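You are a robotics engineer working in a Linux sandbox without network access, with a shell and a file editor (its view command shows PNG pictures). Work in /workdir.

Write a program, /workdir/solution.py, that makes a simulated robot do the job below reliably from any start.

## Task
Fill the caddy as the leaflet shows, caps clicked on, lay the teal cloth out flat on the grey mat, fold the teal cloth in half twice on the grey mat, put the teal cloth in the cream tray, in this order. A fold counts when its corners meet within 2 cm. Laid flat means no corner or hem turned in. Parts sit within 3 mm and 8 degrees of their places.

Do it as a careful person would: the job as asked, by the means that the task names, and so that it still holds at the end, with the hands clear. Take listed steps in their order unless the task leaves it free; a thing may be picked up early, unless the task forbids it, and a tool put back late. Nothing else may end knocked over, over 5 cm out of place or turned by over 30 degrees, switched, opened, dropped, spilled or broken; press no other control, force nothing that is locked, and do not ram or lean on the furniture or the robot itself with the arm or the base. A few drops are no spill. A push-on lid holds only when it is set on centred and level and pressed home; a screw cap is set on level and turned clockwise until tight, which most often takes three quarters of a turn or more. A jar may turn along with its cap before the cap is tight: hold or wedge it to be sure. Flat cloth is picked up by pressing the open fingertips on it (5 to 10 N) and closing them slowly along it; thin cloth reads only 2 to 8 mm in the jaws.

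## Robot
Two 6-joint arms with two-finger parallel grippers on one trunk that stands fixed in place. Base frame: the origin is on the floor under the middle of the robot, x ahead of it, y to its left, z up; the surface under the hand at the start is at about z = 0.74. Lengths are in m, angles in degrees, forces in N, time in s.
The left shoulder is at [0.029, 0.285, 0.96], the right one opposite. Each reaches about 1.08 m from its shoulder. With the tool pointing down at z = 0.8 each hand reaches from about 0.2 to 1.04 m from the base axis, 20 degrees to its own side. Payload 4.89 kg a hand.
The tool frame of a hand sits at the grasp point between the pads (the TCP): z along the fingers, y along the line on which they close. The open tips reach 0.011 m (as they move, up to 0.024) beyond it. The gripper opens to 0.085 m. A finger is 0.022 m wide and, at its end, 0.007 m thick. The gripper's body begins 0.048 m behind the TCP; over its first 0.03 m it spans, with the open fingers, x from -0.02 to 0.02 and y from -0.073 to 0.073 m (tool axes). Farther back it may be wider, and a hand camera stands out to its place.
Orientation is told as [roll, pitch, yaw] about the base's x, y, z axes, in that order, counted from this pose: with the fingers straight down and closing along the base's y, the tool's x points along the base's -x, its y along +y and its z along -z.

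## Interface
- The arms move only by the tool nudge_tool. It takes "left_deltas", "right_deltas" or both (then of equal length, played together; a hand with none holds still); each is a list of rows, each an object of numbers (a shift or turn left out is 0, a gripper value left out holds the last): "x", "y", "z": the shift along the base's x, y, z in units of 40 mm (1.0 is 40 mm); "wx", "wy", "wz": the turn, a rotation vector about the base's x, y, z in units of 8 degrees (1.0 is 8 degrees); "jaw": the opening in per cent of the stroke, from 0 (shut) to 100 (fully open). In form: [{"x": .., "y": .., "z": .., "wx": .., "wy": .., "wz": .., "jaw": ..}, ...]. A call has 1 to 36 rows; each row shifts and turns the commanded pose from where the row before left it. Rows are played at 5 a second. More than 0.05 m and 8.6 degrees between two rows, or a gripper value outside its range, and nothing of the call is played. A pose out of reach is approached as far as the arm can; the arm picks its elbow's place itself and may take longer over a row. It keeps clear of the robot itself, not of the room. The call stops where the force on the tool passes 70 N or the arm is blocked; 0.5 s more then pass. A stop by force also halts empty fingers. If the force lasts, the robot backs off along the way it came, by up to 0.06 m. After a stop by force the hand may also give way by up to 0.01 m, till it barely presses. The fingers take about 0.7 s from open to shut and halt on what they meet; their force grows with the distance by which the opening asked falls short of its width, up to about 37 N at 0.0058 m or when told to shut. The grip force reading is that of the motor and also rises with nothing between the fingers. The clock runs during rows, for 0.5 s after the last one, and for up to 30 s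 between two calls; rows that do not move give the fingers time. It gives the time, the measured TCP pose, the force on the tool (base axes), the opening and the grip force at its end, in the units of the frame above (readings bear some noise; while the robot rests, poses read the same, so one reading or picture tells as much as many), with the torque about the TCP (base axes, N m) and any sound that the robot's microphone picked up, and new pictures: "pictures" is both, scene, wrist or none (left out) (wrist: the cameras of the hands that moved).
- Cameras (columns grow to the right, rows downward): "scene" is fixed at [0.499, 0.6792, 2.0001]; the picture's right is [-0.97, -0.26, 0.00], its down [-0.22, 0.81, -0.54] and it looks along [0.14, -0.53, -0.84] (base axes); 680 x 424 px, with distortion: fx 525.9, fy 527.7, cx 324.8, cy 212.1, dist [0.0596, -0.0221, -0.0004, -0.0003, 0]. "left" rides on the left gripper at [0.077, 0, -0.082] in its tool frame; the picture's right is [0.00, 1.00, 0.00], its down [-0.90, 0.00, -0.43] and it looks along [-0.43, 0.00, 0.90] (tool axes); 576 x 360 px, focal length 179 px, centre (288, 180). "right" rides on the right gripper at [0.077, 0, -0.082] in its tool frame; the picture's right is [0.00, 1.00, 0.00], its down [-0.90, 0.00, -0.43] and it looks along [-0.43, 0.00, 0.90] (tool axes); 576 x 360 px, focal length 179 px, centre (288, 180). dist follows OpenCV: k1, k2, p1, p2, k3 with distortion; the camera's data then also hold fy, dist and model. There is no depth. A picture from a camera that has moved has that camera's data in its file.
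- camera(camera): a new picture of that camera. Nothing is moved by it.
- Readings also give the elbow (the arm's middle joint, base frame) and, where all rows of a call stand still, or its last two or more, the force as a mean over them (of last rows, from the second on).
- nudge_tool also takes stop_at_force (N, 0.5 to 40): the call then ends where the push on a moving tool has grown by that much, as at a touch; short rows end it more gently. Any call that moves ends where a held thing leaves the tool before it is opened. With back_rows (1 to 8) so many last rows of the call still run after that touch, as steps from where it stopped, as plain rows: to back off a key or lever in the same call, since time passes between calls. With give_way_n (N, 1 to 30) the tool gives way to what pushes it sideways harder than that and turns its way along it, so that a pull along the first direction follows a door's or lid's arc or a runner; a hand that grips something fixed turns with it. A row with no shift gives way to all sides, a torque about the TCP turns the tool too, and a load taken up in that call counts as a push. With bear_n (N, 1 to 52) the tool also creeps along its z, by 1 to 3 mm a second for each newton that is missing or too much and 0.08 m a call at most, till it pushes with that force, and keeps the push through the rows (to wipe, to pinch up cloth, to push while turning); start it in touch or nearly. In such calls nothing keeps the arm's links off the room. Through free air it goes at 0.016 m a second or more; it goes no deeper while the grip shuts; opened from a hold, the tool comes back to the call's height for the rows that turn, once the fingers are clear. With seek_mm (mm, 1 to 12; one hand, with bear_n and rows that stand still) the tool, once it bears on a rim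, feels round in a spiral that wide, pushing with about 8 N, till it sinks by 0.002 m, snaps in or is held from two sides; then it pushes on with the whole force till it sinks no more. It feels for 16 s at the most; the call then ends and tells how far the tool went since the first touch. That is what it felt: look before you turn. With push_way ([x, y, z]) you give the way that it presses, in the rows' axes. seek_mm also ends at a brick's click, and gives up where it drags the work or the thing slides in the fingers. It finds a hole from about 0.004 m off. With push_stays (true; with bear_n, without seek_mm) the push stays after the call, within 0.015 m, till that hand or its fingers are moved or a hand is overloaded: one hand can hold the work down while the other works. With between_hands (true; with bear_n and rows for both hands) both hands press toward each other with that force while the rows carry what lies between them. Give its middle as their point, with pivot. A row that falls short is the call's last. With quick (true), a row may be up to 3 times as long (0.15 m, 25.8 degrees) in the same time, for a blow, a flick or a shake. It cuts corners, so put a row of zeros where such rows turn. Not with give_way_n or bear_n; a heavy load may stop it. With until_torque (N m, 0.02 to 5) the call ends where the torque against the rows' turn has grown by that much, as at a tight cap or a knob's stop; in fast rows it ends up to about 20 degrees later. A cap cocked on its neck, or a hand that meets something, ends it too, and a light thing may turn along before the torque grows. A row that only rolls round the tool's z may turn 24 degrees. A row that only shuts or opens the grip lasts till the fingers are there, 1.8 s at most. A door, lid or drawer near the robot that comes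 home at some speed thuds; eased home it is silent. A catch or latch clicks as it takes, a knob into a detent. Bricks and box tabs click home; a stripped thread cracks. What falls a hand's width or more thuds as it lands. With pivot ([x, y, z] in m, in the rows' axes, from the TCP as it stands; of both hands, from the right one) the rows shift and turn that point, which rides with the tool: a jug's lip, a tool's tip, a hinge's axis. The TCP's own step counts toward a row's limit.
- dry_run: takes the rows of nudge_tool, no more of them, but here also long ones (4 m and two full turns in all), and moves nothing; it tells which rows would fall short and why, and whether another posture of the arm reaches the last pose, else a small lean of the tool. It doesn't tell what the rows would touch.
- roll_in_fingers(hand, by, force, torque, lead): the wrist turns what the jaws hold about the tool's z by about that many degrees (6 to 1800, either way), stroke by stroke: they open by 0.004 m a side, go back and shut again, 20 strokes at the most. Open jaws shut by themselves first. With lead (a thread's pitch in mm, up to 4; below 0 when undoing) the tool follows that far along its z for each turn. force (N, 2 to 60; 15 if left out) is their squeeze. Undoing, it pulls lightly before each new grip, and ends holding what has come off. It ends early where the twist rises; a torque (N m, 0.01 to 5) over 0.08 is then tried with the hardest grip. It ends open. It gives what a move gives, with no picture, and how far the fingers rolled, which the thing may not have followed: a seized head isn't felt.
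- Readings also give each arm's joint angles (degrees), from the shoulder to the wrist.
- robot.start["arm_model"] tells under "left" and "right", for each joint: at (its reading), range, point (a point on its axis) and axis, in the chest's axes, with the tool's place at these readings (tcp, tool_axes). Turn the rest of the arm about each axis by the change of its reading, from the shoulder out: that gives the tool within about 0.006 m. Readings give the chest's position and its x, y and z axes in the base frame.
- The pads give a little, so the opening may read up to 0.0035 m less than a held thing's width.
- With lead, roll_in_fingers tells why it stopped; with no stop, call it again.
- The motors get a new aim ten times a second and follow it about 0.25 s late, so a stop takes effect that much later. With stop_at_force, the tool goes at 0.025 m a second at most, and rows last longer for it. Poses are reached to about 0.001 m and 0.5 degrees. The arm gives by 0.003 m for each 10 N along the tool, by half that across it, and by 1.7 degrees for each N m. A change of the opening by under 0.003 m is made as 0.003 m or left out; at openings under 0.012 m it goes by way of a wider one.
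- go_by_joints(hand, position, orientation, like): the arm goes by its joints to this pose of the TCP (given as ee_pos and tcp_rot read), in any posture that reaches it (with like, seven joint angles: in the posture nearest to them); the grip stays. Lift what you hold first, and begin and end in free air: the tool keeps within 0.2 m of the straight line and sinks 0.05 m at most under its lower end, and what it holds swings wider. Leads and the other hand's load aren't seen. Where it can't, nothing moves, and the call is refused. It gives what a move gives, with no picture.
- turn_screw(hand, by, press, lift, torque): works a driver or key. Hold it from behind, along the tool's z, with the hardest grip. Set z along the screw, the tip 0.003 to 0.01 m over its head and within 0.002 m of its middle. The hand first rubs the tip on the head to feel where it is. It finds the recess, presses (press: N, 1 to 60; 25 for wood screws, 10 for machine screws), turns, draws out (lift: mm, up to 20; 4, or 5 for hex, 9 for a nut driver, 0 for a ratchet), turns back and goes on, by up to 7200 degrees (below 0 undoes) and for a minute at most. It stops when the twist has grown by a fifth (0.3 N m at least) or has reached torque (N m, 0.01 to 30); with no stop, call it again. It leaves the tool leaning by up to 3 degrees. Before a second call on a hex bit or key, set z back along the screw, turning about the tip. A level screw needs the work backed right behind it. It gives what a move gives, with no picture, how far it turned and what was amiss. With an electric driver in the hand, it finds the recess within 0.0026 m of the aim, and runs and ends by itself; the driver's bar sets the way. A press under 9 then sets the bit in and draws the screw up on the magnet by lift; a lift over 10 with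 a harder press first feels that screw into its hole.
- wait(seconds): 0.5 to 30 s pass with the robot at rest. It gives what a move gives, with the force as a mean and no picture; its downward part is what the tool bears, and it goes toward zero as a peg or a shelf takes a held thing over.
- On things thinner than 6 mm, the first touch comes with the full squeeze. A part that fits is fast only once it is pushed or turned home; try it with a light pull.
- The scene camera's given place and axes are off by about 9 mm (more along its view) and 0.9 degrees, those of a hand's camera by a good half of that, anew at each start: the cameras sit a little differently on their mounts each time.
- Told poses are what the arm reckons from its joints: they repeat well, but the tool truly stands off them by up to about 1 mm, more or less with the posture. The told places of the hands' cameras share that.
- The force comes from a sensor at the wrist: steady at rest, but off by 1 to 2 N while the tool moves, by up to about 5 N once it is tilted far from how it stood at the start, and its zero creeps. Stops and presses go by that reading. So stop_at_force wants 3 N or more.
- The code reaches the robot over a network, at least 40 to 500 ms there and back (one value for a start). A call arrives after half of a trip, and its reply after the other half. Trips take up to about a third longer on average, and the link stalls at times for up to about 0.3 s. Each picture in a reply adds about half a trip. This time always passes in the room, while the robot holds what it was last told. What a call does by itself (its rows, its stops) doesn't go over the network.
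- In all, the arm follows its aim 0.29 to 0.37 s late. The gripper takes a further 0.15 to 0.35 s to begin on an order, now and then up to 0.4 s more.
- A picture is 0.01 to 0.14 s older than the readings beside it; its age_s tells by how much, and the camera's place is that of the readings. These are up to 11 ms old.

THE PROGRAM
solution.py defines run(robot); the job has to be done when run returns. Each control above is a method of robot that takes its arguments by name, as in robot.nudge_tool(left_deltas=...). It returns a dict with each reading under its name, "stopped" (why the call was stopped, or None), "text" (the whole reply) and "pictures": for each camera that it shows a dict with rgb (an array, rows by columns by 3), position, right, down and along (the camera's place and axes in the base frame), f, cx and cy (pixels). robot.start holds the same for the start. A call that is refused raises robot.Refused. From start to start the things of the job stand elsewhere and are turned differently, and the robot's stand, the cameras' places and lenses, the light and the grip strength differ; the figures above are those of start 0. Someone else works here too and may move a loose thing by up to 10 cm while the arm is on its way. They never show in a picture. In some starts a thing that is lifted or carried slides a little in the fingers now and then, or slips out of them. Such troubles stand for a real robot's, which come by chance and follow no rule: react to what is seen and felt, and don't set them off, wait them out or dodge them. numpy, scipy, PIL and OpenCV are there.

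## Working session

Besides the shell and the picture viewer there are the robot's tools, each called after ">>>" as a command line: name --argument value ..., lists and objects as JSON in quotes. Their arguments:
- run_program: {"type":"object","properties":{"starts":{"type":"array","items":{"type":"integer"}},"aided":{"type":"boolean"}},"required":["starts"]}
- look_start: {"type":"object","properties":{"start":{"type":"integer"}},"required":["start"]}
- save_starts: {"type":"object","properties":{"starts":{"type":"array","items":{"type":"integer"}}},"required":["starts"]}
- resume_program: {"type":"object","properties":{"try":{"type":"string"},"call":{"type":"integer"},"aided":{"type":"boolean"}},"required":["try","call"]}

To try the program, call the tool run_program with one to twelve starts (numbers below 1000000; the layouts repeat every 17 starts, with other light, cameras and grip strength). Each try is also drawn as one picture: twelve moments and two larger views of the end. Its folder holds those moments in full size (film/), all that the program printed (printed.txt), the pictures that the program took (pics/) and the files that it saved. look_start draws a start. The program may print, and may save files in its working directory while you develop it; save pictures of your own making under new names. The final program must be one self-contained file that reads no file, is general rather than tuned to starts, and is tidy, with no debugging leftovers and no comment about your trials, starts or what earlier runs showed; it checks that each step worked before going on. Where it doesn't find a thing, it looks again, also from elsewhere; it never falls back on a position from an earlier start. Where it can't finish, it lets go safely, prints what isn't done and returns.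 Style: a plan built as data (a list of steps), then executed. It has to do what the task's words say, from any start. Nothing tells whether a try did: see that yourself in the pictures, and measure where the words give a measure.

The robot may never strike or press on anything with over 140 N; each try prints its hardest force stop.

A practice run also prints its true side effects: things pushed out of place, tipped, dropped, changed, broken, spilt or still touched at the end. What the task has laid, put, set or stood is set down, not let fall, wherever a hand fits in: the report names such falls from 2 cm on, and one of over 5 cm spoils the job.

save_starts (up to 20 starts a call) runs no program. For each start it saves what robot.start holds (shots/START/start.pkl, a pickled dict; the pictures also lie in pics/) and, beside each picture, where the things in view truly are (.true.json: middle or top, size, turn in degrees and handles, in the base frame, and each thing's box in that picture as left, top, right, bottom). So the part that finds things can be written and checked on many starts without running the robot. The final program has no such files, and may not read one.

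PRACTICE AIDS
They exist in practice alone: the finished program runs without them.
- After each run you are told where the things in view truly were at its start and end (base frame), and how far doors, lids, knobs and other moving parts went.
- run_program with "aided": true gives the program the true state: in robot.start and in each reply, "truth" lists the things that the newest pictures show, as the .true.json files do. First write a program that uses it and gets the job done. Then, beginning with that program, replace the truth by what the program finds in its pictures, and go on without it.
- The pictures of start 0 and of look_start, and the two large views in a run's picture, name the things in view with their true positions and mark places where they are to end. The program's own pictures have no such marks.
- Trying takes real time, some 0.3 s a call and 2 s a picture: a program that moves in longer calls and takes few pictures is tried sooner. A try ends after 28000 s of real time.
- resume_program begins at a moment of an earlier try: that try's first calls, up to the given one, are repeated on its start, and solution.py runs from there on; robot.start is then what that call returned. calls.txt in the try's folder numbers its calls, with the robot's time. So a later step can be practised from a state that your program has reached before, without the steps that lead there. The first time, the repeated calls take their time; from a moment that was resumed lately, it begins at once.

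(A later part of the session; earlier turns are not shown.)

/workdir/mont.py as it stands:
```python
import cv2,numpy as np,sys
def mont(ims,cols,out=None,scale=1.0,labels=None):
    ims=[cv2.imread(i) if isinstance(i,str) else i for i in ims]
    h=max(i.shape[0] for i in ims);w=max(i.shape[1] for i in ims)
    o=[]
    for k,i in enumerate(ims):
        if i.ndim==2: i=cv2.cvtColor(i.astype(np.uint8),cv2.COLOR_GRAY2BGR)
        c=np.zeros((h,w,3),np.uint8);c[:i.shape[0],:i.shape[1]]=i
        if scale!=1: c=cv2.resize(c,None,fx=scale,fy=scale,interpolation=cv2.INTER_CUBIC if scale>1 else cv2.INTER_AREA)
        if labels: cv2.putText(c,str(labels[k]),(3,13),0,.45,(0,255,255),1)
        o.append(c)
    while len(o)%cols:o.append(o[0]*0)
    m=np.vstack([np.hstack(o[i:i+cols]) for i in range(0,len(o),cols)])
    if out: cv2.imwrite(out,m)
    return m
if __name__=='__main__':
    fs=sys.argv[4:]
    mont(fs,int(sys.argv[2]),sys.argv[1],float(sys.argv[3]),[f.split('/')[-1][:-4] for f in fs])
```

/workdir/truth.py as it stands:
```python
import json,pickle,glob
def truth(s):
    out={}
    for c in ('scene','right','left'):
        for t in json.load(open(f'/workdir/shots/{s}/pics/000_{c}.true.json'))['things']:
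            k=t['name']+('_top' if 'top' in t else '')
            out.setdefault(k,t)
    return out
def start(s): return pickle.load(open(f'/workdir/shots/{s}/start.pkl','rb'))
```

>>> run_program --starts '[0,4,7,15]' --aided true

```text
start 0: the program ran to its end; ended at 45 s after 23 calls; force stops 0; side effects: none; picture: runs/003_start0/film.png
truly, at the start (base frame, m): screen spray bottle middle [0.654, -0.381, 0.782], turned 124.0 degrees; alcohol bottle middle [0.73, -0.501, 0.777], turned -164.0 degrees; lens polish bottle middle [0.801, -0.609, 0.773], turned 133.0 degrees; swab tube middle [0.616, -0.477, 0.767], turned 176.0 degrees; air blower middle [0.594, -0.42, 0.781], turned 178.0 degrees; lens brush middle [0.623, -0.571, 0.775], turned 166.0 degrees; cleaning putty pot middle [0.713, -0.299, 0.761], turned -2.0 degrees; blue bottle cap middle [0.676, -0.571, 0.75], turned -111.0 degrees; red bottle cap middle [0.653, -0.274, 0.75], turned -124.0 degrees; green bottle cap middle [0.721, -0.375, 0.75], turned 146.0 degrees; teal cloth middle [0.644, 0.278, 0.756], its own corners [[0.587, 0.367, 0.769], [0.637, 0.315, 0.741], [0.737, 0.243, 0.741], [0.649, 0.371, 0.741]], 27% lying open; grey mat top [0.783, -0.035, 0.742], turned -90.0 degrees; cream tray top [0.931, 0.306, 0.744], turned -95.0 degrees; cleaning caddy middle [0.866, -0.375, 0.75], turned -90.0 degrees; cream tray middle [0.931, 0.306, 0.751], turned -95.0 degrees
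truly, at the end (base frame, m): screen spray bottle middle [0.654, -0.381, 0.782], turned 124.0 degrees; alcohol bottle middle [0.73, -0.501, 0.777], turned -164.0 degrees; lens polish bottle middle [0.801, -0.609, 0.773], turned 133.0 degrees; swab tube middle [0.616, -0.477, 0.767], turned 176.0 degrees; air blower middle [0.594, -0.42, 0.781], turned 178.0 degrees; lens brush middle [0.623, -0.571, 0.775], turned 166.0 degrees; cleaning putty pot middle [0.713, -0.299, 0.761], turned -2.0 degrees; blue bottle cap middle [0.676, -0.571, 0.75], turned -111.0 degrees; red bottle cap middle [0.653, -0.274, 0.75], turned -124.0 degrees; green bottle cap middle [0.721, -0.375, 0.75], turned 146.0 degrees; teal cloth middle [0.798, 0.117, 0.758], its own corners [[0.762, 0.218, 0.763], [0.753, 0.14, 0.747], [0.819, 0.057, 0.747], [0.735, 0.149, 0.743]], 24% lying open; grey mat top [0.783, -0.035, 0.742], turned -90.0 degrees; cream tray top [0.931, 0.306, 0.744], turned -95.0 degrees; leaflet middle [1.093, -0.217, 0.873], turned -102.0 degrees; cleaning caddy middle [0.866, -0.375, 0.75], turned -90.0 degrees; cream tray middle [0.931, 0.306, 0.751], turned -95.0 degrees
44, 0.7761] [0.2, 0.1, -57.3] F [0.3, 0.4, 0.2] gap 0.0339 0.1  
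4 6.6 left [0.595, 0.3541, 0.7663] [0.3, 0.1, -57.3] F [0.3, 0.1, 2.5] gap 0.0339 0.1 stopped in row 5 (left hand): the force on the tool changed by as much as was asked; the commanded pose now lies on the row's line, as far along as the tool got 
5 15.1 left [0.5959, 0.3544, 0.7672] [0.3, -0.3, -57.1] F [1.4, 0.6, 6.9] gap 0.0035 4.9  
6 16.8 left [0.5949, 0.3542, 0.8649] [0.3, -0.2, -57.1] F [0.3, 0.0, -0.4] gap 0.0017 36.8  
   cloth [[0.586, 0.368, 0.842], [0.638, 0.316, 0.741], [0.737, 0.243, 0.741], [0.65, 0.384, 0.742]] 0.28 0.863
7 19.1 left [0.5946, 0.3546, 1.1639] [0.2, -0.2, -57.1] F [0.3, -0.1, -0.7] gap 0.0017 36.7  
8 21.9 left [0.7106, 0.0416, 1.2273] [-0.4, -0.2, -8.7] F [-0.1, 0.2, -0.5] gap 0.0017 37.2  
9 25.9 right [0.5668, -0.2447, 0.9495] [76.5, 73.8, -37.6] F [0.4, 1.7, 0.8] gap 0.0853 0.1  
   cloth [[0.695, 0.044, 1.205], [0.719, 0.005, 0.945], [0.805, 0.026, 0.837], [0.716, -0.009, 0.976]] 0.11 1.223
10 26.9 left [0.7109, 0.037, 1.2271] [-0.1, -0.8, -12.3] F [0.6, 0.2, -0.4] gap 0.0017 37.0  
   cloth [[0.696, 0.041, 1.205], [0.718, -0.001, 0.945], [0.802, 0.007, 0.837], [0.713, -0.015, 0.977]] 0.1 1.223
12 27.9 left [0.7114, 0.0352, 1.2268] [-0.3, -0.9, -16.9] F [0.9, 0.2, -0.2] gap 0.0017 37.5  
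   cloth [[0.697, 0.04, 1.204], [0.721, -0.006, 0.945], [0.802, 0.0, 0.837], [0.716, -0.02, 0.976]] 0.1 1.222
14 28.9 left [0.7119, 0.0334, 1.2263] [-0.4, -1.0, -13.1] F [0.7, 0.5, -0.3] gap 0.0017 36.7  
   cloth [[0.697, 0.037, 1.204], [0.728, -0.007, 0.945], [0.804, 0.012, 0.836], [0.724, -0.021, 0.976]] 0.1 1.222
16 30.1 left [0.7119, 0.031, 1.2264] [-0.6, -1.3, -5.7] F [0.7, -0.1, -0.3] gap 0.0017 36.7  
   cloth [[0.697, 0.033, 1.204], [0.73, -0.006, 0.945], [0.804, 0.023, 0.835], [0.73, -0.021, 0.976]] 0.1 1.222
18 34.3 right [0.5827, -0.3945, 1.0011] [-0.1, -0.2, 0.0] F [-0.5, 0.6, 0.1] gap 0.0853 0.0  
19 35.2 left [0.7114, 0.0276, 1.2248] [-0.6, -1.3, -5.3] F [0.4, 0.6, 0.0] gap 0.0017 36.9  
20 39.9 left [0.7839, 0.1964, 0.7854] [-0.3, -0.1, -0.3] F [0.4, -0.2, 0.4] gap 0.0017 36.5  
21 41.4 left [0.7839, 0.1963, 0.7853] [-0.3, -0.1, 0.1] F [0.4, 0.0, 0.0] gap 0.0423 0.2  
22 43.1 left [0.7828, 0.1946, 0.9493] [0.1, 0.0, -0.3] F [0.1, -0.3, -0.4] gap 0.0423 0.0  
23 45.1 left [0.8234, -0.0358, 0.9499] [0.0, -0.1, 0.2] F [0.4, 1.1, 0.1] gap 0.0853 0.0  
   cloth [[0.762, 0.218, 0.763], [0.753, 0.14, 0.747], [0.819, 0.057, 0.747], [0.735, 0.149, 0.743]] 0.24 0.786

start 4: the program ran to its end; ended at 55 s after 23 calls; force stops 0; side effects: none; picture: runs/003_start4/film.png
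truly, at the start (base frame, m): screen spray bottle middle [0.605, -0.544, 0.782], turned -16.0 degrees; alcohol bottle middle [0.644, -0.381, 0.777], turned 86.0 degrees; lens polish bottle middle [0.634, -0.453, 0.773], turned 63.0 degrees; swab tube middle [0.633, -0.329, 0.767], turned 48.0 degrees; air blower middle [0.554, -0.341, 0.781], turned 177.0 degrees; lens brush middle [0.701, -0.356, 0.775], turned -13.0 degrees; cleaning putty pot middle [0.706, -0.259, 0.761], turned 42.0 degrees; blue bottle cap middle [0.798, -0.48, 0.75], turned -111.0 degrees; red bottle cap middle [0.539, -0.264, 0.75], turned -1.0 degrees; green bottle cap middle [0.638, -0.216, 0.75], turned 46.0 degrees; teal cloth middle [0.581, 0.279, 0.766], its own corners [[0.528, 0.359, 0.77], [0.591, 0.319, 0.741], [0.659, 0.253, 0.744], [0.553, 0.342, 0.765]], 18% lying open; grey mat top [0.733, 0.015, 0.742], turned -90.0 degrees; cream tray top [0.863, 0.361, 0.744], turned -89.0 degrees; cleaning caddy middle [0.816, -0.325, 0.75], turned -90.0 degrees; cream tray middle [0.863, 0.361, 0.751], turned -89.0 degrees
truly, at the end (base frame, m): screen spray bottle middle [0.605, -0.544, 0.782], turned -16.0 degrees; alcohol bottle middle [0.644, -0.381, 0.777], turned 86.0 degrees; lens polish bottle middle [0.634, -0.453, 0.773], turned 63.0 degrees; swab tube middle [0.633, -0.329, 0.767], turned 48.0 degrees; air blower middle [0.554, -0.341, 0.781], turned 177.0 degrees; lens brush middle [0.701, -0.356, 0.775], turned -13.0 degrees; cleaning putty pot middle [0.706, -0.259, 0.761], turned 42.0 degrees; blue bottle cap middle [0.798, -0.48, 0.75], turned -111.0 degrees; red bottle cap middle [0.539, -0.264, 0.75], turned -1.0 degrees; green bottle cap middle [0.638, -0.216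, 0.75], turned 46.0 degrees; teal cloth middle [0.741, 0.195, 0.76], its own corners [[0.712, 0.242, 0.772], [0.746, 0.219, 0.743], [0.694, 0.079, 0.752], [0.714, 0.251, 0.741]], 23% lying open; grey mat top [0.733, 0.015, 0.742], turned -90.0 degrees; cream tray top [0.863, 0.361, 0.744], turned -89.0 degrees; leaflet middle [1.028, -0.243, 0.873], turned -98.0 degrees; cleaning caddy middle [0.816, -0.325, 0.75], turned -90.0 degrees; cream tray middle [0.863, 0.361, 0.751], turned -89.0 degrees
eft [0.5359, 0.3469, 0.7756] [0.0, -0.4, -56.3] F [-0.1, 0.0, 0.1] gap 0.0345 0.1  
4 6.7 left [0.5375, 0.3463, 0.7657] [0.4, -0.1, -56.8] F [0.0, -0.5, 1.7] gap 0.0345 0.5 stopped in row 5 (left hand): the force on the tool changed by as much as was asked; the commanded pose now lies on the row's line, as far along as the tool got 
5 10.7 left [0.5376, 0.3467, 0.7676] [0.5, -0.1, -56.6] F [0.3, 1.3, 7.0] gap 0.0072 10.6  
6 12.5 left [0.5366, 0.3465, 0.8647] [0.2, 0.1, -56.6] F [-0.2, 0.0, -0.6] gap 0.0041 2.7  
   cloth [[0.529, 0.358, 0.853], [0.591, 0.339, 0.741], [0.662, 0.245, 0.744], [0.546, 0.336, 0.844]] 0.18 0.893
7 14.9 left [0.5364, 0.3462, 1.1639] [0.1, 0.2, -56.6] F [0.0, -0.4, -0.6] gap 0.0041 2.3  
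8 17.5 left [0.6836, 0.0348, 1.2409] [-0.1, -0.2, -0.3] F [-0.2, -0.3, 0.0] gap 0.0041 1.9  
9 21.6 right [0.5178, -0.2009, 0.9514] [70.0, 70.3, -41.0] F [-1.8, 1.3, 1.7] gap 0.0853 0.1  
   cloth [[0.67, 0.035, 1.23], [0.714, 0.08, 1.087], [0.724, 0.083, 0.986], [0.697, 0.038, 1.22]] 0.1 1.244
10 24.6 left [0.6829, 0.035, 1.2394] [0.1, -0.1, -49.9] F [0.1, 0.0, 0.0] gap 0.0041 2.1  
   cloth [[0.674, 0.045, 1.229], [0.735, 0.044, 1.084], [0.743, 0.04, 0.983], [0.693, 0.027, 1.218]] 0.1 1.242
12 27.6 left [0.6831, 0.035, 1.2405] [0.0, 0.0, -99.9] F [0.1, -0.2, -0.1] gap 0.0041 2.2  
   cloth [[0.685, 0.047, 1.232], [0.704, 0.002, 1.077], [0.685, 0.067, 0.916], [0.742, 0.012, 0.994]] 0.13 1.243
14 33.1 left [0.6833, 0.0349, 1.2405] [0.1, 0.0, 50.1] F [-0.1, -0.2, -0.2] gap 0.0029 24.0  
   cloth [[0.674, 0.023, 1.232], [0.673, 0.058, 1.078], [0.664, 0.013, 0.917], [0.648, 0.066, 0.996]] 0.12 1.243
16 36.2 left [0.6834, 0.0349, 1.24] [0.1, 0.0, 99.7] F [-0.2, -0.2, 0.0] gap 0.0029 23.9  
   cloth [[0.686, 0.019, 1.232], [0.661, 0.039, 1.077], [0.688, 0.007, 0.916], [0.64, 0.028, 0.996]] 0.12 1.242
18 40.2 right [0.5322, -0.3446, 0.9994] [0.0, 0.1, 0.1] F [0.1, 0.0, 0.1] gap 0.0853 0.1  
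19 41.4 left [0.6862, 0.0151, 1.2351] [-0.2, 0.2, 90.9] F [-0.2, 0.1, -0.1] gap 0.0029 23.4  
20 47.3 left [0.7326, 0.2436, 0.7852] [0.0, 0.1, -0.2] F [-0.4, -0.8, 1.7] gap 0.0029 23.6  
21 49.8 left [0.733, 0.2434, 0.7858] [0.0, 0.1, -0.2] F [-0.5, -0.3, 0.4] gap 0.0429 0.0  
22 51.5 left [0.7324, 0.2455, 0.9496] [0.0, -0.2, 0.3] F [0.2, -0.1, -0.3] gap 0.0429 0.1  
23 54.4 left [0.7741, 0.0158, 0.95] [0.0, -0.1, 0.0] F [0.0, -0.3, 0.0] gap 0.0853 0.0  
   cloth [[0.712, 0.242, 0.772], [0.746, 0.219, 0.743], [0.694, 0.079, 0.752], [0.714, 0.251, 0.741]] 0.23 0.798

start 7: the program ran to its end; ended at 60 s after 23 calls; force stops 0; side effects: none; picture: runs/003_start7/film.png
truly, at the start (base frame, m): screen spray bottle middle [0.615, -0.355, 0.782], turned -11.0 degrees; alcohol bottle middle [0.666, -0.18, 0.777], turned 173.0 degrees; lens polish bottle middle [0.626, -0.241, 0.773], turned 179.0 degrees; swab tube middle [0.533, -0.264, 0.767], turned -130.0 degrees; air blower middle [0.706, -0.242, 0.781], turned 11.0 degrees; lens brush middle [0.672, -0.407, 0.775], turned -35.0 degrees; cleaning putty pot middle [0.598, -0.175, 0.761], turned -55.0 degrees; blue bottle cap middle [0.645, -0.292, 0.75], turned -116.0 degrees; red bottle cap middle [0.551, -0.386, 0.75], turned -134.0 degrees; green bottle cap middle [0.707, -0.36, 0.75], turned 160.0 degrees; teal cloth middle [0.618, 0.364, 0.759], its own corners [[0.577, 0.454, 0.775], [0.615, 0.402, 0.741], [0.693, 0.324, 0.741], [0.624, 0.435, 0.76]], 24% lying open; grey mat top [0.733, 0.065, 0.742], turned -90.0 degrees; cream tray top [0.875, 0.391, 0.744], turned -86.0 degrees; cleaning caddy middle [0.816, -0.275, 0.75], turned -90.0 degrees; cream tray middle [0.875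, 0.391, 0.751], turned -86.0 degrees
truly, at the end (base frame, m): screen spray bottle middle [0.615, -0.355, 0.782], turned -11.0 degrees; alcohol bottle middle [0.666, -0.18, 0.777], turned 173.0 degrees; lens polish bottle middle [0.626, -0.241, 0.773], turned 179.0 degrees; swab tube middle [0.533, -0.264, 0.767], turned -130.0 degrees; air blower middle [0.706, -0.242, 0.781], turned 11.0 degrees; lens brush middle [0.672, -0.407, 0.775], turned -35.0 degrees; cleaning putty pot middle [0.598, -0.175, 0.761], turned -55.0 degrees; blue bottle cap middle [0.645, -0.292, 0.75], turned -116.0 degrees; red bottle cap middle [0.551, -0.386, 0.75], turned -134.0 degrees; green bottle cap middle [0.707, -0.36, 0.75], turned 160.0 degrees; teal cloth middle [0.751, 0.234, 0.764], its own corners [[0.716, 0.299, 0.767], [0.742, 0.254, 0.745], [0.67, 0.135, 0.751], [0.728, 0.257, 0.743]], 22% lying open; grey mat top [0.733, 0.065, 0.742], turned -90.0 degrees; cream tray top [0.875, 0.391, 0.744], turned -86.0 degrees; leaflet middle [1.044, -0.098, 0.873], turned -100.0 degrees; cleaning caddy middle [0.816, -0.275, 0.75], turned -90.0 degrees; cream tray middle [0.875, 0.391, 0.751], turned -86.0 degrees
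left [0.5834, 0.4404, 0.7764] [0.0, -0.1, -65.5] F [0.0, 0.1, 1.8] gap 0.0341 0.5  
4 7.1 left [0.5834, 0.4403, 0.766] [0.1, -0.1, -65.5] F [-0.2, 0.5, 2.3] gap 0.0341 0.1 stopped in row 5 (left hand): the force on the tool changed by as much as was asked; the commanded pose now lies on the row's line, as far along as the tool got 
5 16.2 left [0.5841, 0.4405, 0.7661] [0.3, 0.3, -65.4] F [0.0, 1.6, 7.6] gap 0.0053 6.7  
6 18.0 left [0.5836, 0.4401, 0.8645] [-0.2, 0.0, -65.5] F [0.2, 0.2, 0.5] gap 0.0031 35.1  
   cloth [[0.579, 0.451, 0.864], [0.633, 0.405, 0.745], [0.693, 0.32, 0.741], [0.649, 0.448, 0.752]] 0.26 0.871
7 20.5 left [0.5829, 0.4402, 1.1641] [-0.3, 0.0, -65.5] F [0.4, -0.1, -0.1] gap 0.0031 34.9  
8 23.2 left [0.6831, 0.0855, 1.2395] [0.2, 0.3, -0.1] F [0.3, 0.0, 0.7] gap 0.0031 35.0  
9 27.9 right [0.5162, -0.1306, 0.9454] [94.2, 80.8, -27.2] F [0.7, -3.2, -2.3] gap 0.0853 0.0  
   cloth [[0.67, 0.085, 1.239], [0.732, 0.124, 1.098], [0.683, 0.095, 0.942], [0.753, 0.131, 0.995]] 0.1 1.245
10 31.0 left [0.6839, 0.085, 1.2406] [-0.1, -0.2, -49.6] F [-0.3, -0.6, 0.1] gap 0.0031 35.3  
   cloth [[0.676, 0.094, 1.241], [0.747, 0.074, 1.098], [0.681, 0.092, 0.941], [0.768, 0.064, 0.996]] 0.11 1.246
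12 34.2 left [0.6831, 0.0844, 1.2401] [0.1, 0.2, -100.1] F [-0.2, 0.0, 0.5] gap 0.0031 35.0  
   cloth [[0.685, 0.095, 1.241], [0.718, 0.031, 1.096], [0.686, 0.092, 0.938], [0.729, 0.01, 0.995]] 0.1 1.246
14 39.8 left [0.6829, 0.0847, 1.2398] [0.3, -0.2, 49.7] F [0.1, -0.3, 0.2] gap 0.0028 35.2  
   cloth [[0.673, 0.072, 1.24], [0.675, 0.144, 1.094], [0.676, 0.08, 0.937], [0.677, 0.172, 0.995]] 0.1 1.245
16 43.0 left [0.6829, 0.0848, 1.2396] [-0.1, -0.2, 99.9] F [-0.5, -0.3, 0.6] gap 0.0028 34.5  
   cloth [[0.686, 0.069, 1.24], [0.63, 0.11, 1.094], [0.687, 0.074, 0.936], [0.606, 0.128, 0.995]] 0.1 1.245
18 47.7 right [0.5334, -0.2961, 0.9995] [0.2, -0.2, -0.1] F [-0.4, 0.1, 0.4] gap 0.0853 0.0  
19 49.4 left [0.6973, 0.0174, 1.227] [-0.6, -0.2, 69.7] F [-0.3, 0.5, 0.8] gap 0.0028 34.4  
20 54.5 left [0.7329, 0.2947, 0.786] [0.3, 0.2, -0.4] F [0.2, -0.6, 0.6] gap 0.0028 34.6  
21 56.1 left [0.7328, 0.2947, 0.7857] [0.3, 0.2, -0.3] F [0.1, -0.7, 1.2] gap 0.0428 0.1  
22 57.8 left [0.7328, 0.2959, 0.9506] [-0.1, 0.0, 0.1] F [-0.5, 0.0, 0.7] gap 0.0428 0.2  
23 59.8 left [0.7724, 0.0637, 0.9491] [0.2, 0.1, 0.1] F [0.1, 0.8, 0.4] gap 0.0849 0.0  
   cloth [[0.716, 0.299, 0.767], [0.742, 0.254, 0.745], [0.67, 0.135, 0.751], [0.728, 0.257, 0.743]] 0.22 0.817

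start 15: the program ran to its end; ended at 62 s after 23 calls; force stops 0; side effects: none; picture: runs/003_start15/film.png
truly, at the start (base frame, m): screen spray bottle middle [0.516, -0.259, 0.782], turned 153.0 degrees; alcohol bottle middle [0.475, -0.084, 0.777], turned 68.0 degrees; lens polish bottle middle [0.594, -0.261, 0.773], turned -44.0 degrees; swab tube middle [0.649, -0.192, 0.767], turned 93.0 degrees; air blower middle [0.717, -0.451, 0.781], turned -179.0 degrees; lens brush middle [0.558, -0.411, 0.775], turned -10.0 degrees; cleaning putty pot middle [0.575, -0.472, 0.761], turned 35.0 degrees; blue bottle cap middle [0.666, -0.3, 0.75], turned 0.0 degrees; red bottle cap middle [0.572, -0.205, 0.75], turned -3.0 degrees; green bottle cap middle [0.584, -0.161, 0.75], turned -105.0 degrees; teal cloth middle [0.571, 0.354, 0.757], its own corners [[0.522, 0.441, 0.771], [0.561, 0.385, 0.741], [0.692, 0.29, 0.747], [0.561, 0.447, 0.745]], 28% lying open; grey mat top [0.683, 0.065, 0.742], turned -90.0 degrees; cream tray top [0.846, 0.428, 0.744], turned -86.0 degrees; cleaning caddy middle [0.766, -0.275, 0.75], turned -90.0 degrees; cream tray middle [0.846, 0.428, 0.751], turned -86.0 degrees
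truly, at the end (base frame, m): screen spray bottle middle [0.516, -0.259, 0.782], turned 153.0 degrees; alcohol bottle middle [0.475, -0.084, 0.777], turned 68.0 degrees; lens polish bottle middle [0.594, -0.261, 0.773], turned -44.0 degrees; swab tube middle [0.649, -0.192, 0.767], turned 93.0 degrees; air blower middle [0.717, -0.451, 0.781], turned -179.0 degrees; lens brush middle [0.558, -0.411, 0.775], turned -10.0 degrees; cleaning putty pot middle [0.575, -0.472, 0.761], turned 35.0 degrees; blue bottle cap middle [0.666, -0.3, 0.75], turned 0.0 degrees; red bottle cap middle [0.572, -0.205, 0.75], turned -3.0 degrees; green bottle cap middle [0.584, -0.161, 0.75], turned -105.0 degrees; teal cloth middle [0.671, 0.13, 0.755], its own corners [[0.684, -0.033, 0.743], [0.664, 0.072, 0.744], [0.699, 0.29, 0.757], [0.625, 0.127, 0.743]], 33% lying open; grey mat top [0.683, 0.065, 0.742], turned -90.0 degrees; cream tray top [0.846, 0.428, 0.744], turned -86.0 degrees; leaflet middle [1.011, -0.029, 0.873], turned -93.0 degrees; cleaning caddy middle [0.766, -0.275, 0.75], turned -90.0 degrees; cream tray middle [0.846, 0.428, 0.751], turned -86.0 degrees
3 0.1  
3 5.2 left [0.6788, 0.2969, 0.7759] [0.0, 0.0, -27.9] F [0.2, -0.3, 0.5] gap 0.0343 0.1  
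4 6.9 left [0.6786, 0.2972, 0.7647] [0.0, -0.1, -27.9] F [0.1, -0.1, 1.9] gap 0.0348 0.3 stopped in row 6 (left hand): the force on the tool changed by as much as was asked; the commanded pose now lies on the row's line, as far along as the tool got 
5 20.9 left [0.6793, 0.297, 0.7653] [0.3, 0.2, -27.9] F [-1.2, -0.2, 7.1] gap 0.0029 5.3  
6 22.6 left [0.6785, 0.2973, 0.8625] [0.2, 0.2, -27.9] F [0.1, 0.0, -0.6] gap 0.0029 4.7  
   cloth [[0.512, 0.432, 0.764], [0.561, 0.385, 0.741], [0.684, 0.294, 0.853], [0.579, 0.453, 0.753]] 0.3 0.853
7 24.9 left [0.678, 0.2972, 1.1629] [0.3, 0.1, -27.9] F [0.0, -0.3, -0.3] gap 0.0029 5.1  
8 26.8 left [0.6332, 0.0842, 1.2396] [0.0, 0.0, 0.1] F [0.0, 0.0, 0.0] gap 0.0029 5.2  
9 31.3 right [0.4655, -0.1381, 0.9467] [81.9, 77.7, -36.3] F [0.9, 1.1, 3.5] gap 0.0851 0.0  
   cloth [[0.599, 0.09, 0.847], [0.635, 0.056, 0.975], [0.64, 0.084, 1.23], [0.562, 0.115, 0.97]] 0.11 1.23
10 34.2 left [0.6328, 0.0846, 1.2403] [0.1, -0.2, -49.8] F [0.5, -0.1, -0.2] gap 0.0029 5.1  
   cloth [[0.613, 0.109, 0.843], [0.607, 0.064, 0.97], [0.635, 0.082, 1.23], [0.62, 0.155, 0.965]] 0.11 1.23
12 37.2 left [0.6334, 0.0855, 1.2402] [0.0, 0.1, -99.9] F [-0.3, -0.1, 0.0] gap 0.0029 4.5  
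   cloth [[0.64, 0.114, 0.84], [0.596, 0.102, 0.966], [0.634, 0.086, 1.228], [0.687, 0.13, 0.962]] 0.11 1.228
14 42.5 left [0.6331, 0.085, 1.2402] [-0.1, -0.1, 49.8] F [-0.3, -0.4, 0.2] gap 0.0029 4.8  
   cloth [[0.64, 0.063, 0.824], [0.658, 0.051, 0.943], [0.641, 0.093, 1.23], [0.534, 0.08, 0.969]] 0.1 1.23
16 45.5 left [0.6334, 0.0853, 1.2405] [-0.2, 0.1, 99.9] F [-0.2, -0.4, -0.2] gap 0.0029 5.1  
   cloth [[0.653, 0.079, 0.825], [0.673, 0.086, 0.944], [0.632, 0.096, 1.229], [0.573, 0.004, 0.969]] 0.11 1.229
18 50.1 right [0.4826, -0.2936, 1.0005] [0.1, -0.3, 0.0] F [0.4, 1.1, 0.4] gap 0.0851 0.0  
19 52.3 left [0.6616, -0.0448, 1.2162] [-0.1, -0.2, 40.9] F [0.0, 0.3, 0.5] gap 0.0029 5.1  
20 57.4 left [0.6831, 0.2946, 0.7842] [-0.1, 0.1, 0.2] F [0.3, -0.4, 0.3] gap 0.0029 5.1  
21 58.9 left [0.683, 0.2947, 0.7841] [-0.1, 0.1, 0.2] F [0.3, -0.3, 0.6] gap 0.0429 0.1  
22 60.5 left [0.6833, 0.2953, 0.9507] [0.0, -0.1, -0.3] F [0.0, -0.1, -0.2] gap 0.0429 0.1  
23 62.4 left [0.7231, 0.0639, 0.9502] [0.2, 0.2, 0.2] F [-0.1, 0.2, 0.4] gap 0.0851 0.1  
   cloth [[0.684, -0.033, 0.743], [0.664, 0.072, 0.744], [0.699, 0.29, 0.757], [0.625, 0.127, 0.743]] 0.33 0.787
```

```bash
cd /workdir; ls runs
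```

```text
002_start0
003_start0
003_start15
003_start4
003_start7
```

```bash
cd /workdir; python3 - <<'E'
import pickle,cv2,numpy as np
from mont import mont
ims=[];top=[]
for s in (0,4,7,15):
    L=pickle.load(open(f'runs/003_start{s}/log.pkl','rb'))
    r=[e[2]['pictures']['right']['rgb'][::-1,::-1,::-1] for e in L[1:] if 'right' in e[2].get('pictures',{})]
    ims+=[i[:,130:-130] for i in r[:5]]
    top.append(L[-1][2]['pictures']['left']['rgb'][:,:,::-1])
    if s==0: print(L[8][2]['text'][-900:]); sc=L[9][2]['pictures']['scene']['rgb'][:,:,::-1]
mont(ims,5,'v/a.png'); mont(top+[sc],3,'v/b.png')
E
```

```text
06, 0.0416, 1.2273]
left_tcp_rot: [-0.4, -0.2, -8.7]
left_contact_force: [-0.1, 0.2, -0.5]
left_moment: [-0.04, 0.01, -0.01]
left_finger_gap: 0.0017
left_grasp_force: 37.2
left_joint angles: [19.8, 50.9, 0.0, 1.2, 52.4, 89.7, 11.1]
left_elbow: [0.3682, 0.3011, 1.228]
left hand out of reach, approached as far as the arm can: row 10 (row 10: joint 3 at its end (1 is at the shoulder); short by 0.026 m and 3.0 degrees)
right_ee_pos: [0.5826, -0.3954, 1.0]
right_tcp_rot: [0.0, 0.0, 0.0]
right_contact_force: [0.0, 0.2, 0.2]
right_moment: [-0.01, 0.01, 0.01]
right_finger_gap: 0.0853
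right_grasp_force: 0.1
right_joint angles: [-12.1, 5.5, 0.0, 105.7, 111.1, 90.0, -12.2]
right_elbow: [0.1011, -0.4221, 1.3831]
left joints allow a turn about the tool's z of: [180.0, -160.0]
chest position: [-0.0002, 0.0001, 0.9599]
chest axes: [[1.0, -0.0001, 0.0002], [0.0001, 1.0, -0.0001], [-0.0002, 0.0001, 1.0]]
```

View /workdir/v/a.png

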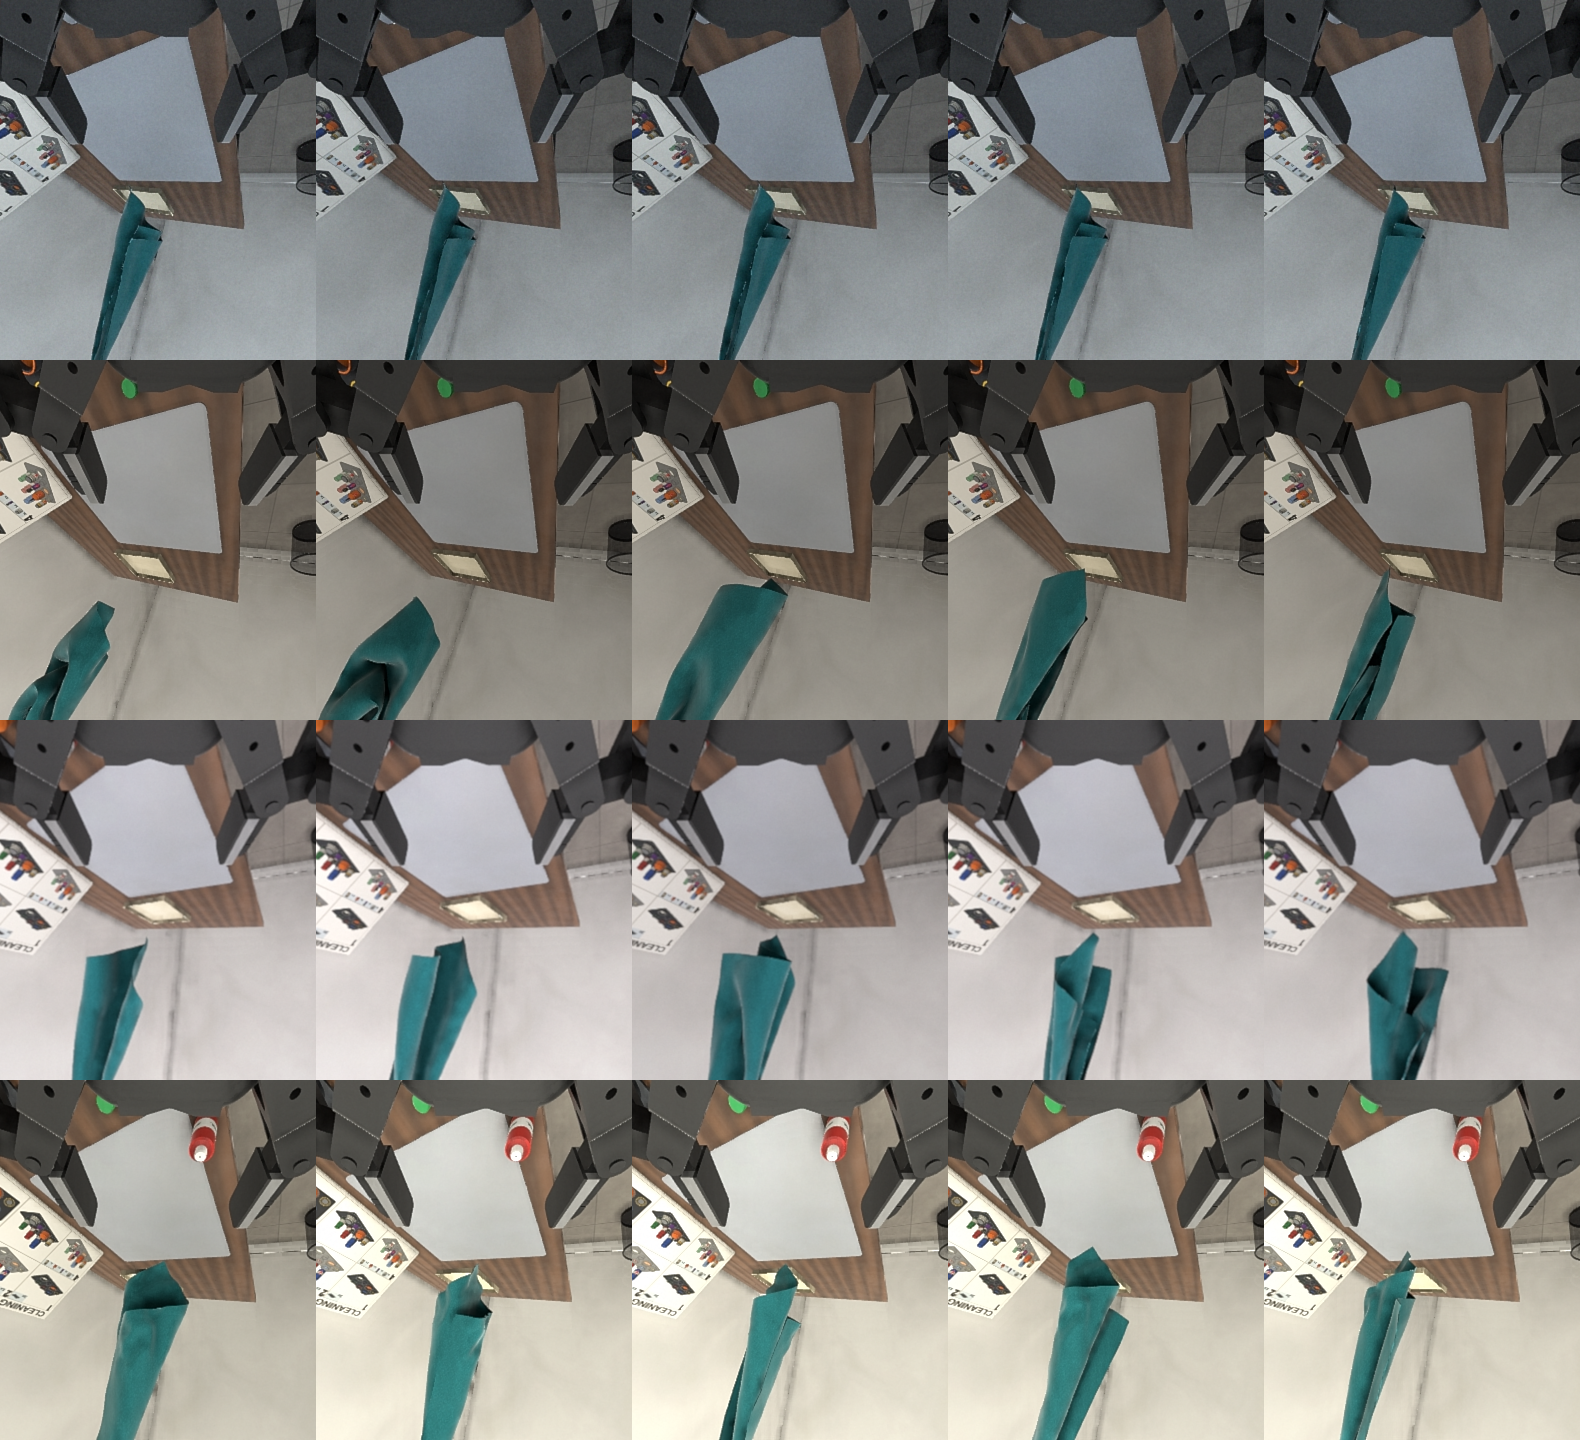

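View /workdir/v/b.png

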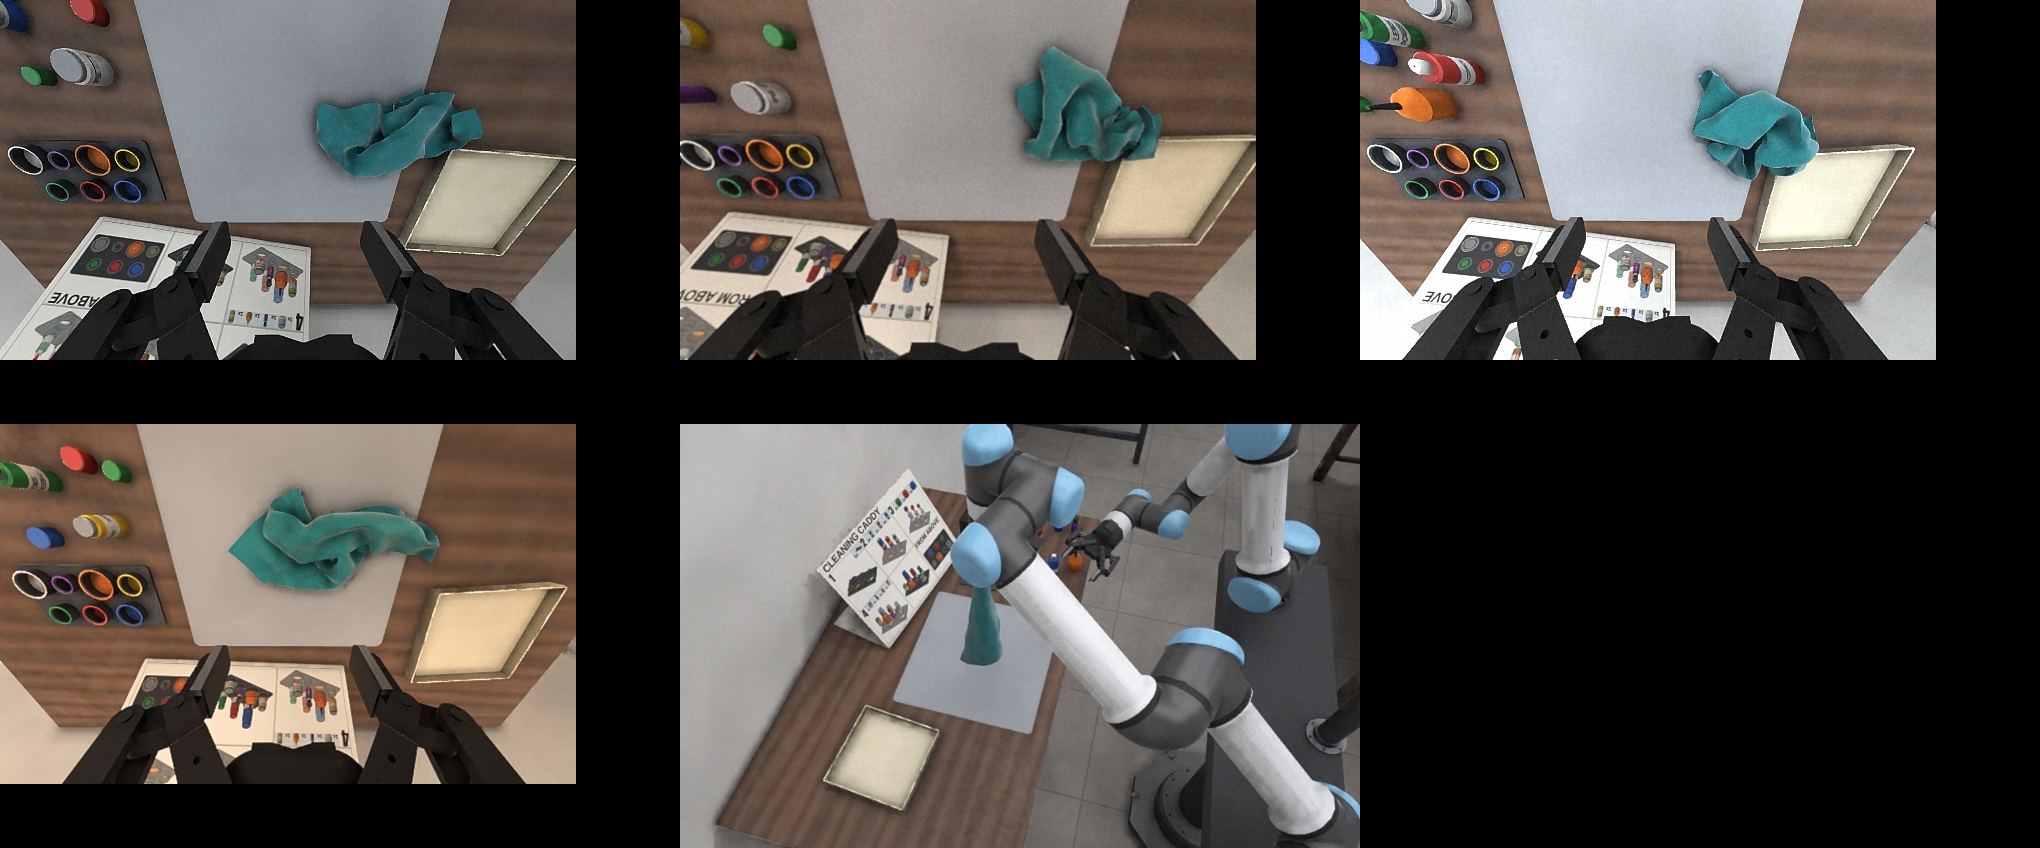

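>>> save_starts --starts '[17,18,19,20,21,22,23,24,25,26,27,28,29,30,31,32,33,34,35,36]'

```text
shots/17: start.pkl, pics/000_scene.true.json, pics/000_right.true.json, pics/000_left.true.json
shots/18: start.pkl, pics/000_scene.true.json, pics/000_right.true.json, pics/000_left.true.json
shots/19: start.pkl, pics/000_scene.true.json, pics/000_right.true.json, pics/000_left.true.json
shots/20: start.pkl, pics/000_scene.true.json, pics/000_right.true.json, pics/000_left.true.json
shots/21: start.pkl, pics/000_scene.true.json, pics/000_right.true.json, pics/000_left.true.json
shots/22: start.pkl, pics/000_scene.true.json, pics/000_right.true.json, pics/000_left.true.json
shots/23: start.pkl, pics/000_scene.true.json, pics/000_right.true.json, pics/000_left.true.json
shots/24: start.pkl, pics/000_scene.true.json, pics/000_right.true.json, pics/000_left.true.json
shots/25: start.pkl, pics/000_scene.true.json, pics/000_right.true.json, pics/000_left.true.json
shots/26: start.pkl, pics/000_scene.true.json, pics/000_right.true.json, pics/000_left.true.json
shots/27: start.pkl, pics/000_scene.true.json, pics/000_right.true.json, pics/000_left.true.json
shots/28: start.pkl, pics/000_scene.true.json, pics/000_right.true.json, pics/000_left.true.json
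shots/29: start.pkl, pics/000_scene.true.json, pics/000_right.true.json, pics/000_left.true.json
shots/30: start.pkl, pics/000_scene.true.json, pics/000_right.true.json, pics/000_left.true.json
shots/31: start.pkl, pics/000_scene.true.json, pics/000_right.true.json, pics/000_left.true.json
shots/32: start.pkl, pics/000_scene.true.json, pics/000_right.true.json, pics/000_left.true.json
shots/33: start.pkl, pics/000_scene.true.json, pics/000_right.true.json, pics/000_left.true.json
shots/34: start.pkl, pics/000_scene.true.json, pics/000_right.true.json, pics/000_left.true.json
shots/35: start.pkl, pics/000_scene.true.json, pics/000_right.true.json, pics/000_left.true.json
shots/36: start.pkl, pics/000_scene.true.json, pics/000_right.true.json, pics/000_left.true.json
```

>>> save_starts --starts '[37,38,39,40,41,42,43,44,45,46,47,48,49,50,51,52,53,54,55,56]'

```text
shots/37: start.pkl, pics/000_scene.true.json, pics/000_right.true.json, pics/000_left.true.json
shots/38: start.pkl, pics/000_scene.true.json, pics/000_right.true.json, pics/000_left.true.json
shots/39: start.pkl, pics/000_scene.true.json, pics/000_right.true.json, pics/000_left.true.json
shots/40: start.pkl, pics/000_scene.true.json, pics/000_right.true.json, pics/000_left.true.json
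shots/41: start.pkl, pics/000_scene.true.json, pics/000_right.true.json, pics/000_left.true.json
shots/42: start.pkl, pics/000_scene.true.json, pics/000_right.true.json, pics/000_left.true.json
shots/43: start.pkl, pics/000_scene.true.json, pics/000_right.true.json, pics/000_left.true.json
shots/44: start.pkl, pics/000_scene.true.json, pics/000_right.true.json, pics/000_left.true.json
shots/45: start.pkl, pics/000_scene.true.json, pics/000_right.true.json, pics/000_left.true.json
shots/46: start.pkl, pics/000_scene.true.json, pics/000_right.true.json, pics/000_left.true.json
shots/47: start.pkl, pics/000_scene.true.json, pics/000_right.true.json, pics/000_left.true.json
shots/48: start.pkl, pics/000_scene.true.json, pics/000_right.true.json, pics/000_left.true.json
shots/49: start.pkl, pics/000_scene.true.json, pics/000_right.true.json, pics/000_left.true.json
shots/50: start.pkl, pics/000_scene.true.json, pics/000_right.true.json, pics/000_left.true.json
shots/51: start.pkl, pics/000_scene.true.json, pics/000_right.true.json, pics/000_left.true.json
shots/52: start.pkl, pics/000_scene.true.json, pics/000_right.true.json, pics/000_left.true.json
shots/53: start.pkl, pics/000_scene.true.json, pics/000_right.true.json, pics/000_left.true.json
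shots/54: start.pkl, pics/000_scene.true.json, pics/000_right.true.json, pics/000_left.true.json
shots/55: start.pkl, pics/000_scene.true.json, pics/000_right.true.json, pics/000_left.true.json
shots/56: start.pkl, pics/000_scene.true.json, pics/000_right.true.json, pics/000_left.true.json
```

```bash
cd /workdir; python3 - <<'E'
from truth import *
import numpy as np,cv2
from mont import mont
ims=[];lab=[]
for s in range(57):
    t=truth(s);d=start(s); m=np.array(t['grey mat_top']['top'])
    o=[]
    for c in ('left','right','scene'):
        p=d['pictures'][c]; R=np.c_[p['right'],p['down'],p['along']]
        g=np.array([[x,y,0] for x in np.linspace(-.15,.15,11) for y in np.linspace(-.15,.15,11)])+m
        q=(g-p['position'])@R; uv=(q[:,:2]/q[:,2:]*p['f']+[p['cx'],p['cy']]).astype(int)
        ok=(uv>=0).all(1)&(uv[:,0]<p['rgb'].shape[1])&(uv[:,1]<p['rgb'].shape[0])
        v=p['rgb'][uv[ok,1],uv[ok,0]]
        o.append(np.percentile(v,75,axis=0).astype(int).tolist() if len(v) else None)
    if s>=17: print(s,s%17,m[:2],t['teal cloth']['centre'][:2],t['alcohol bottle']['centre'][:2],*o)
    ims.append(d['pictures']['left']['rgb'][:,:,::-1]);lab.append(s)
mont(ims[:56],7,'v/a.png',.48,lab)
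E
```

```text
17 0 [ 0.783 -0.035] [0.644, 0.278] [0.73, -0.501] [167, 167, 164] [152, 154, 157] [157, 161, 160]
18 1 [ 0.883 -0.085] [0.767, 0.227] [0.753, -0.386] [168, 172, 177] [149, 161, 167] [159, 162, 165]
19 2 [0.833 0.065] [0.736, 0.402] [0.717, -0.392] [144, 147, 153] [147, 144, 148] [154, 155, 161]
20 3 [ 0.833 -0.035] [0.73, 0.28] [0.735, -0.279] [189, 181, 174] [146, 154, 161] [182, 184, 184]
21 4 [0.733 0.015] [0.581, 0.279] [0.644, -0.381] [145, 147, 144] [134, 136, 135] [143, 144, 139]
22 5 [ 0.833 -0.035] [0.689, 0.223] [0.811, -0.322] [155, 166, 174] [139, 138, 141] [147, 152, 159]
23 6 [0.833 0.015] [0.691, 0.324] [0.812, -0.21] [170, 166, 164] [175, 169, 170] [167, 166, 162]
24 7 [0.733 0.065] [0.618, 0.364] [0.666, -0.18] [162, 163, 166] [169, 172, 175] [164, 158, 155]
25 8 [0.833 0.015] [0.698, 0.256] [0.856, -0.514] [177, 180, 185] [163, 168, 177] [210, 210, 217]
26 9 [0.783 0.065] [0.647, 0.339] [0.712, -0.367] [156, 152, 160] [139, 137, 140] [156, 153, 156]
27 10 [0.733 0.065] [0.611, 0.397] [0.676, -0.164] [153, 159, 163] [159, 161, 161] [147, 149, 148]
28 11 [ 0.783 -0.035] [0.676, 0.227] [0.651, -0.313] [141, 138, 135] [145, 147, 148] [161, 165, 167]
29 12 [0.783 0.065] [0.636, 0.337] [0.74, -0.166] [172, 179, 187] [161, 155, 153] [164, 168, 171]
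30 13 [0.783 0.015] [0.683, 0.37] [0.757, -0.372] [136, 152, 158] [152, 147, 152] [149, 156, 163]
31 14 [0.733 0.065] [0.605, 0.377] [0.641, -0.214] [210, 210, 207] [165, 169, 169] [202, 203, 204]
32 15 [0.683 0.065] [0.571, 0.354] [0.475, -0.084] [197, 203, 201] [193, 200, 201] [181, 193, 199]
33 16 [0.483 0.015] [0.345, 0.334] [0.39, -0.541] [155, 163, 163] [154, 156, 154] [170, 166, 161]
34 0 [ 0.783 -0.035] [0.644, 0.278] [0.73, -0.501] [148, 147, 145] [146, 148, 143] [165, 169, 167]
35 1 [ 0.883 -0.085] [0.767, 0.227] [0.753, -0.386] [157, 158, 156] [161, 160, 155] [161, 155, 146]
36 2 [0.833 0.065] [0.736, 0.402] [0.717, -0.392] [171, 170, 171] [169, 165, 164] [168, 168, 168]
37 3 [ 0.833 -0.035] [0.73, 0.28] [0.736, -0.279] [151, 155, 160] [176, 170, 161] [167, 169, 171]
38 4 [0.733 0.015] [0.581, 0.278] [0.644, -0.381] [218, 224, 228] [184, 188, 189] [199, 204, 209]
39 5 [ 0.833 -0.035] [0.689, 0.223] [0.811, -0.322] [151, 155, 160] [165, 165, 167] [148, 146, 144]
40 6 [0.833 0.015] [0.69, 0.325] [0.812, -0.21] [173, 168, 171] [231, 231, 240] [199, 196, 202]
41 7 [0.733 0.065] [0.618, 0.364] [0.666, -0.18] [148, 150, 151] [150, 154, 163] [167, 163, 160]
42 8 [0.833 0.015] [0.698, 0.256] [0.856, -0.514] [178, 179, 181] [177, 180, 186] [188, 187, 188]
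43 9 [0.783 0.065] [0.647, 0.339] [0.712, -0.367] [193, 193, 188] [189, 186, 177] [179, 186, 186]
44 10 [0.733 0.065] [0.611, 0.397] [0.676, -0.164] [151, 147, 148] [132, 137, 142] [155, 150, 150]
45 11 [ 0.783 -0.035] [0.676, 0.227] [0.651, -0.313] [159, 165, 170] [150, 154, 155] [160, 167, 170]
46 12 [0.783 0.065] [0.636, 0.337] [0.74, -0.166] [151, 158, 166] [157, 157, 167] [125, 129, 136]
47 13 [0.783 0.015] [0.683, 0.37] [0.757, -0.372] [207, 207, 206] [198, 199, 198] [183, 186, 187]
48 14 [0.733 0.065] [0.605, 0.377] [0.641, -0.214] [143, 143, 144] [168, 166, 166] [173, 171, 171]
49 15 [0.683 0.065] [0.571, 0.354] [0.475, -0.084] [159, 159, 165] [159, 165, 174] [165, 161, 163]
50 16 [0.483 0.015] [0.345, 0.333] [0.39, -0.542] [190, 191, 192] [181, 186, 187] [211, 204, 200]
51 0 [ 0.783 -0.035] [0.644, 0.278] [0.73, -0.501] [141, 148, 161] [154, 151, 153] [143, 146, 154]
52 1 [ 0.883 -0.085] [0.767, 0.227] [0.753, -0.386] [140, 144, 152] [167, 169, 176] [153, 154, 159]
53 2 [0.833 0.065] [0.736, 0.403] [0.717, -0.392] [144, 148, 154] [158, 166, 173] [137, 133, 132]
54 3 [ 0.833 -0.035] [0.73, 0.28] [0.735, -0.279] [188, 184, 184] [199, 202, 210] [187, 186, 193]
55 4 [0.733 0.015] [0.581, 0.279] [0.644, -0.381] [169, 173, 178] [148, 156, 160] [166, 170, 172]
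56 5 [ 0.833 -0.035] [0.689, 0.223] [0.811, -0.322] [161, 170, 179] [158, 158, 164] [181, 184, 190]
```

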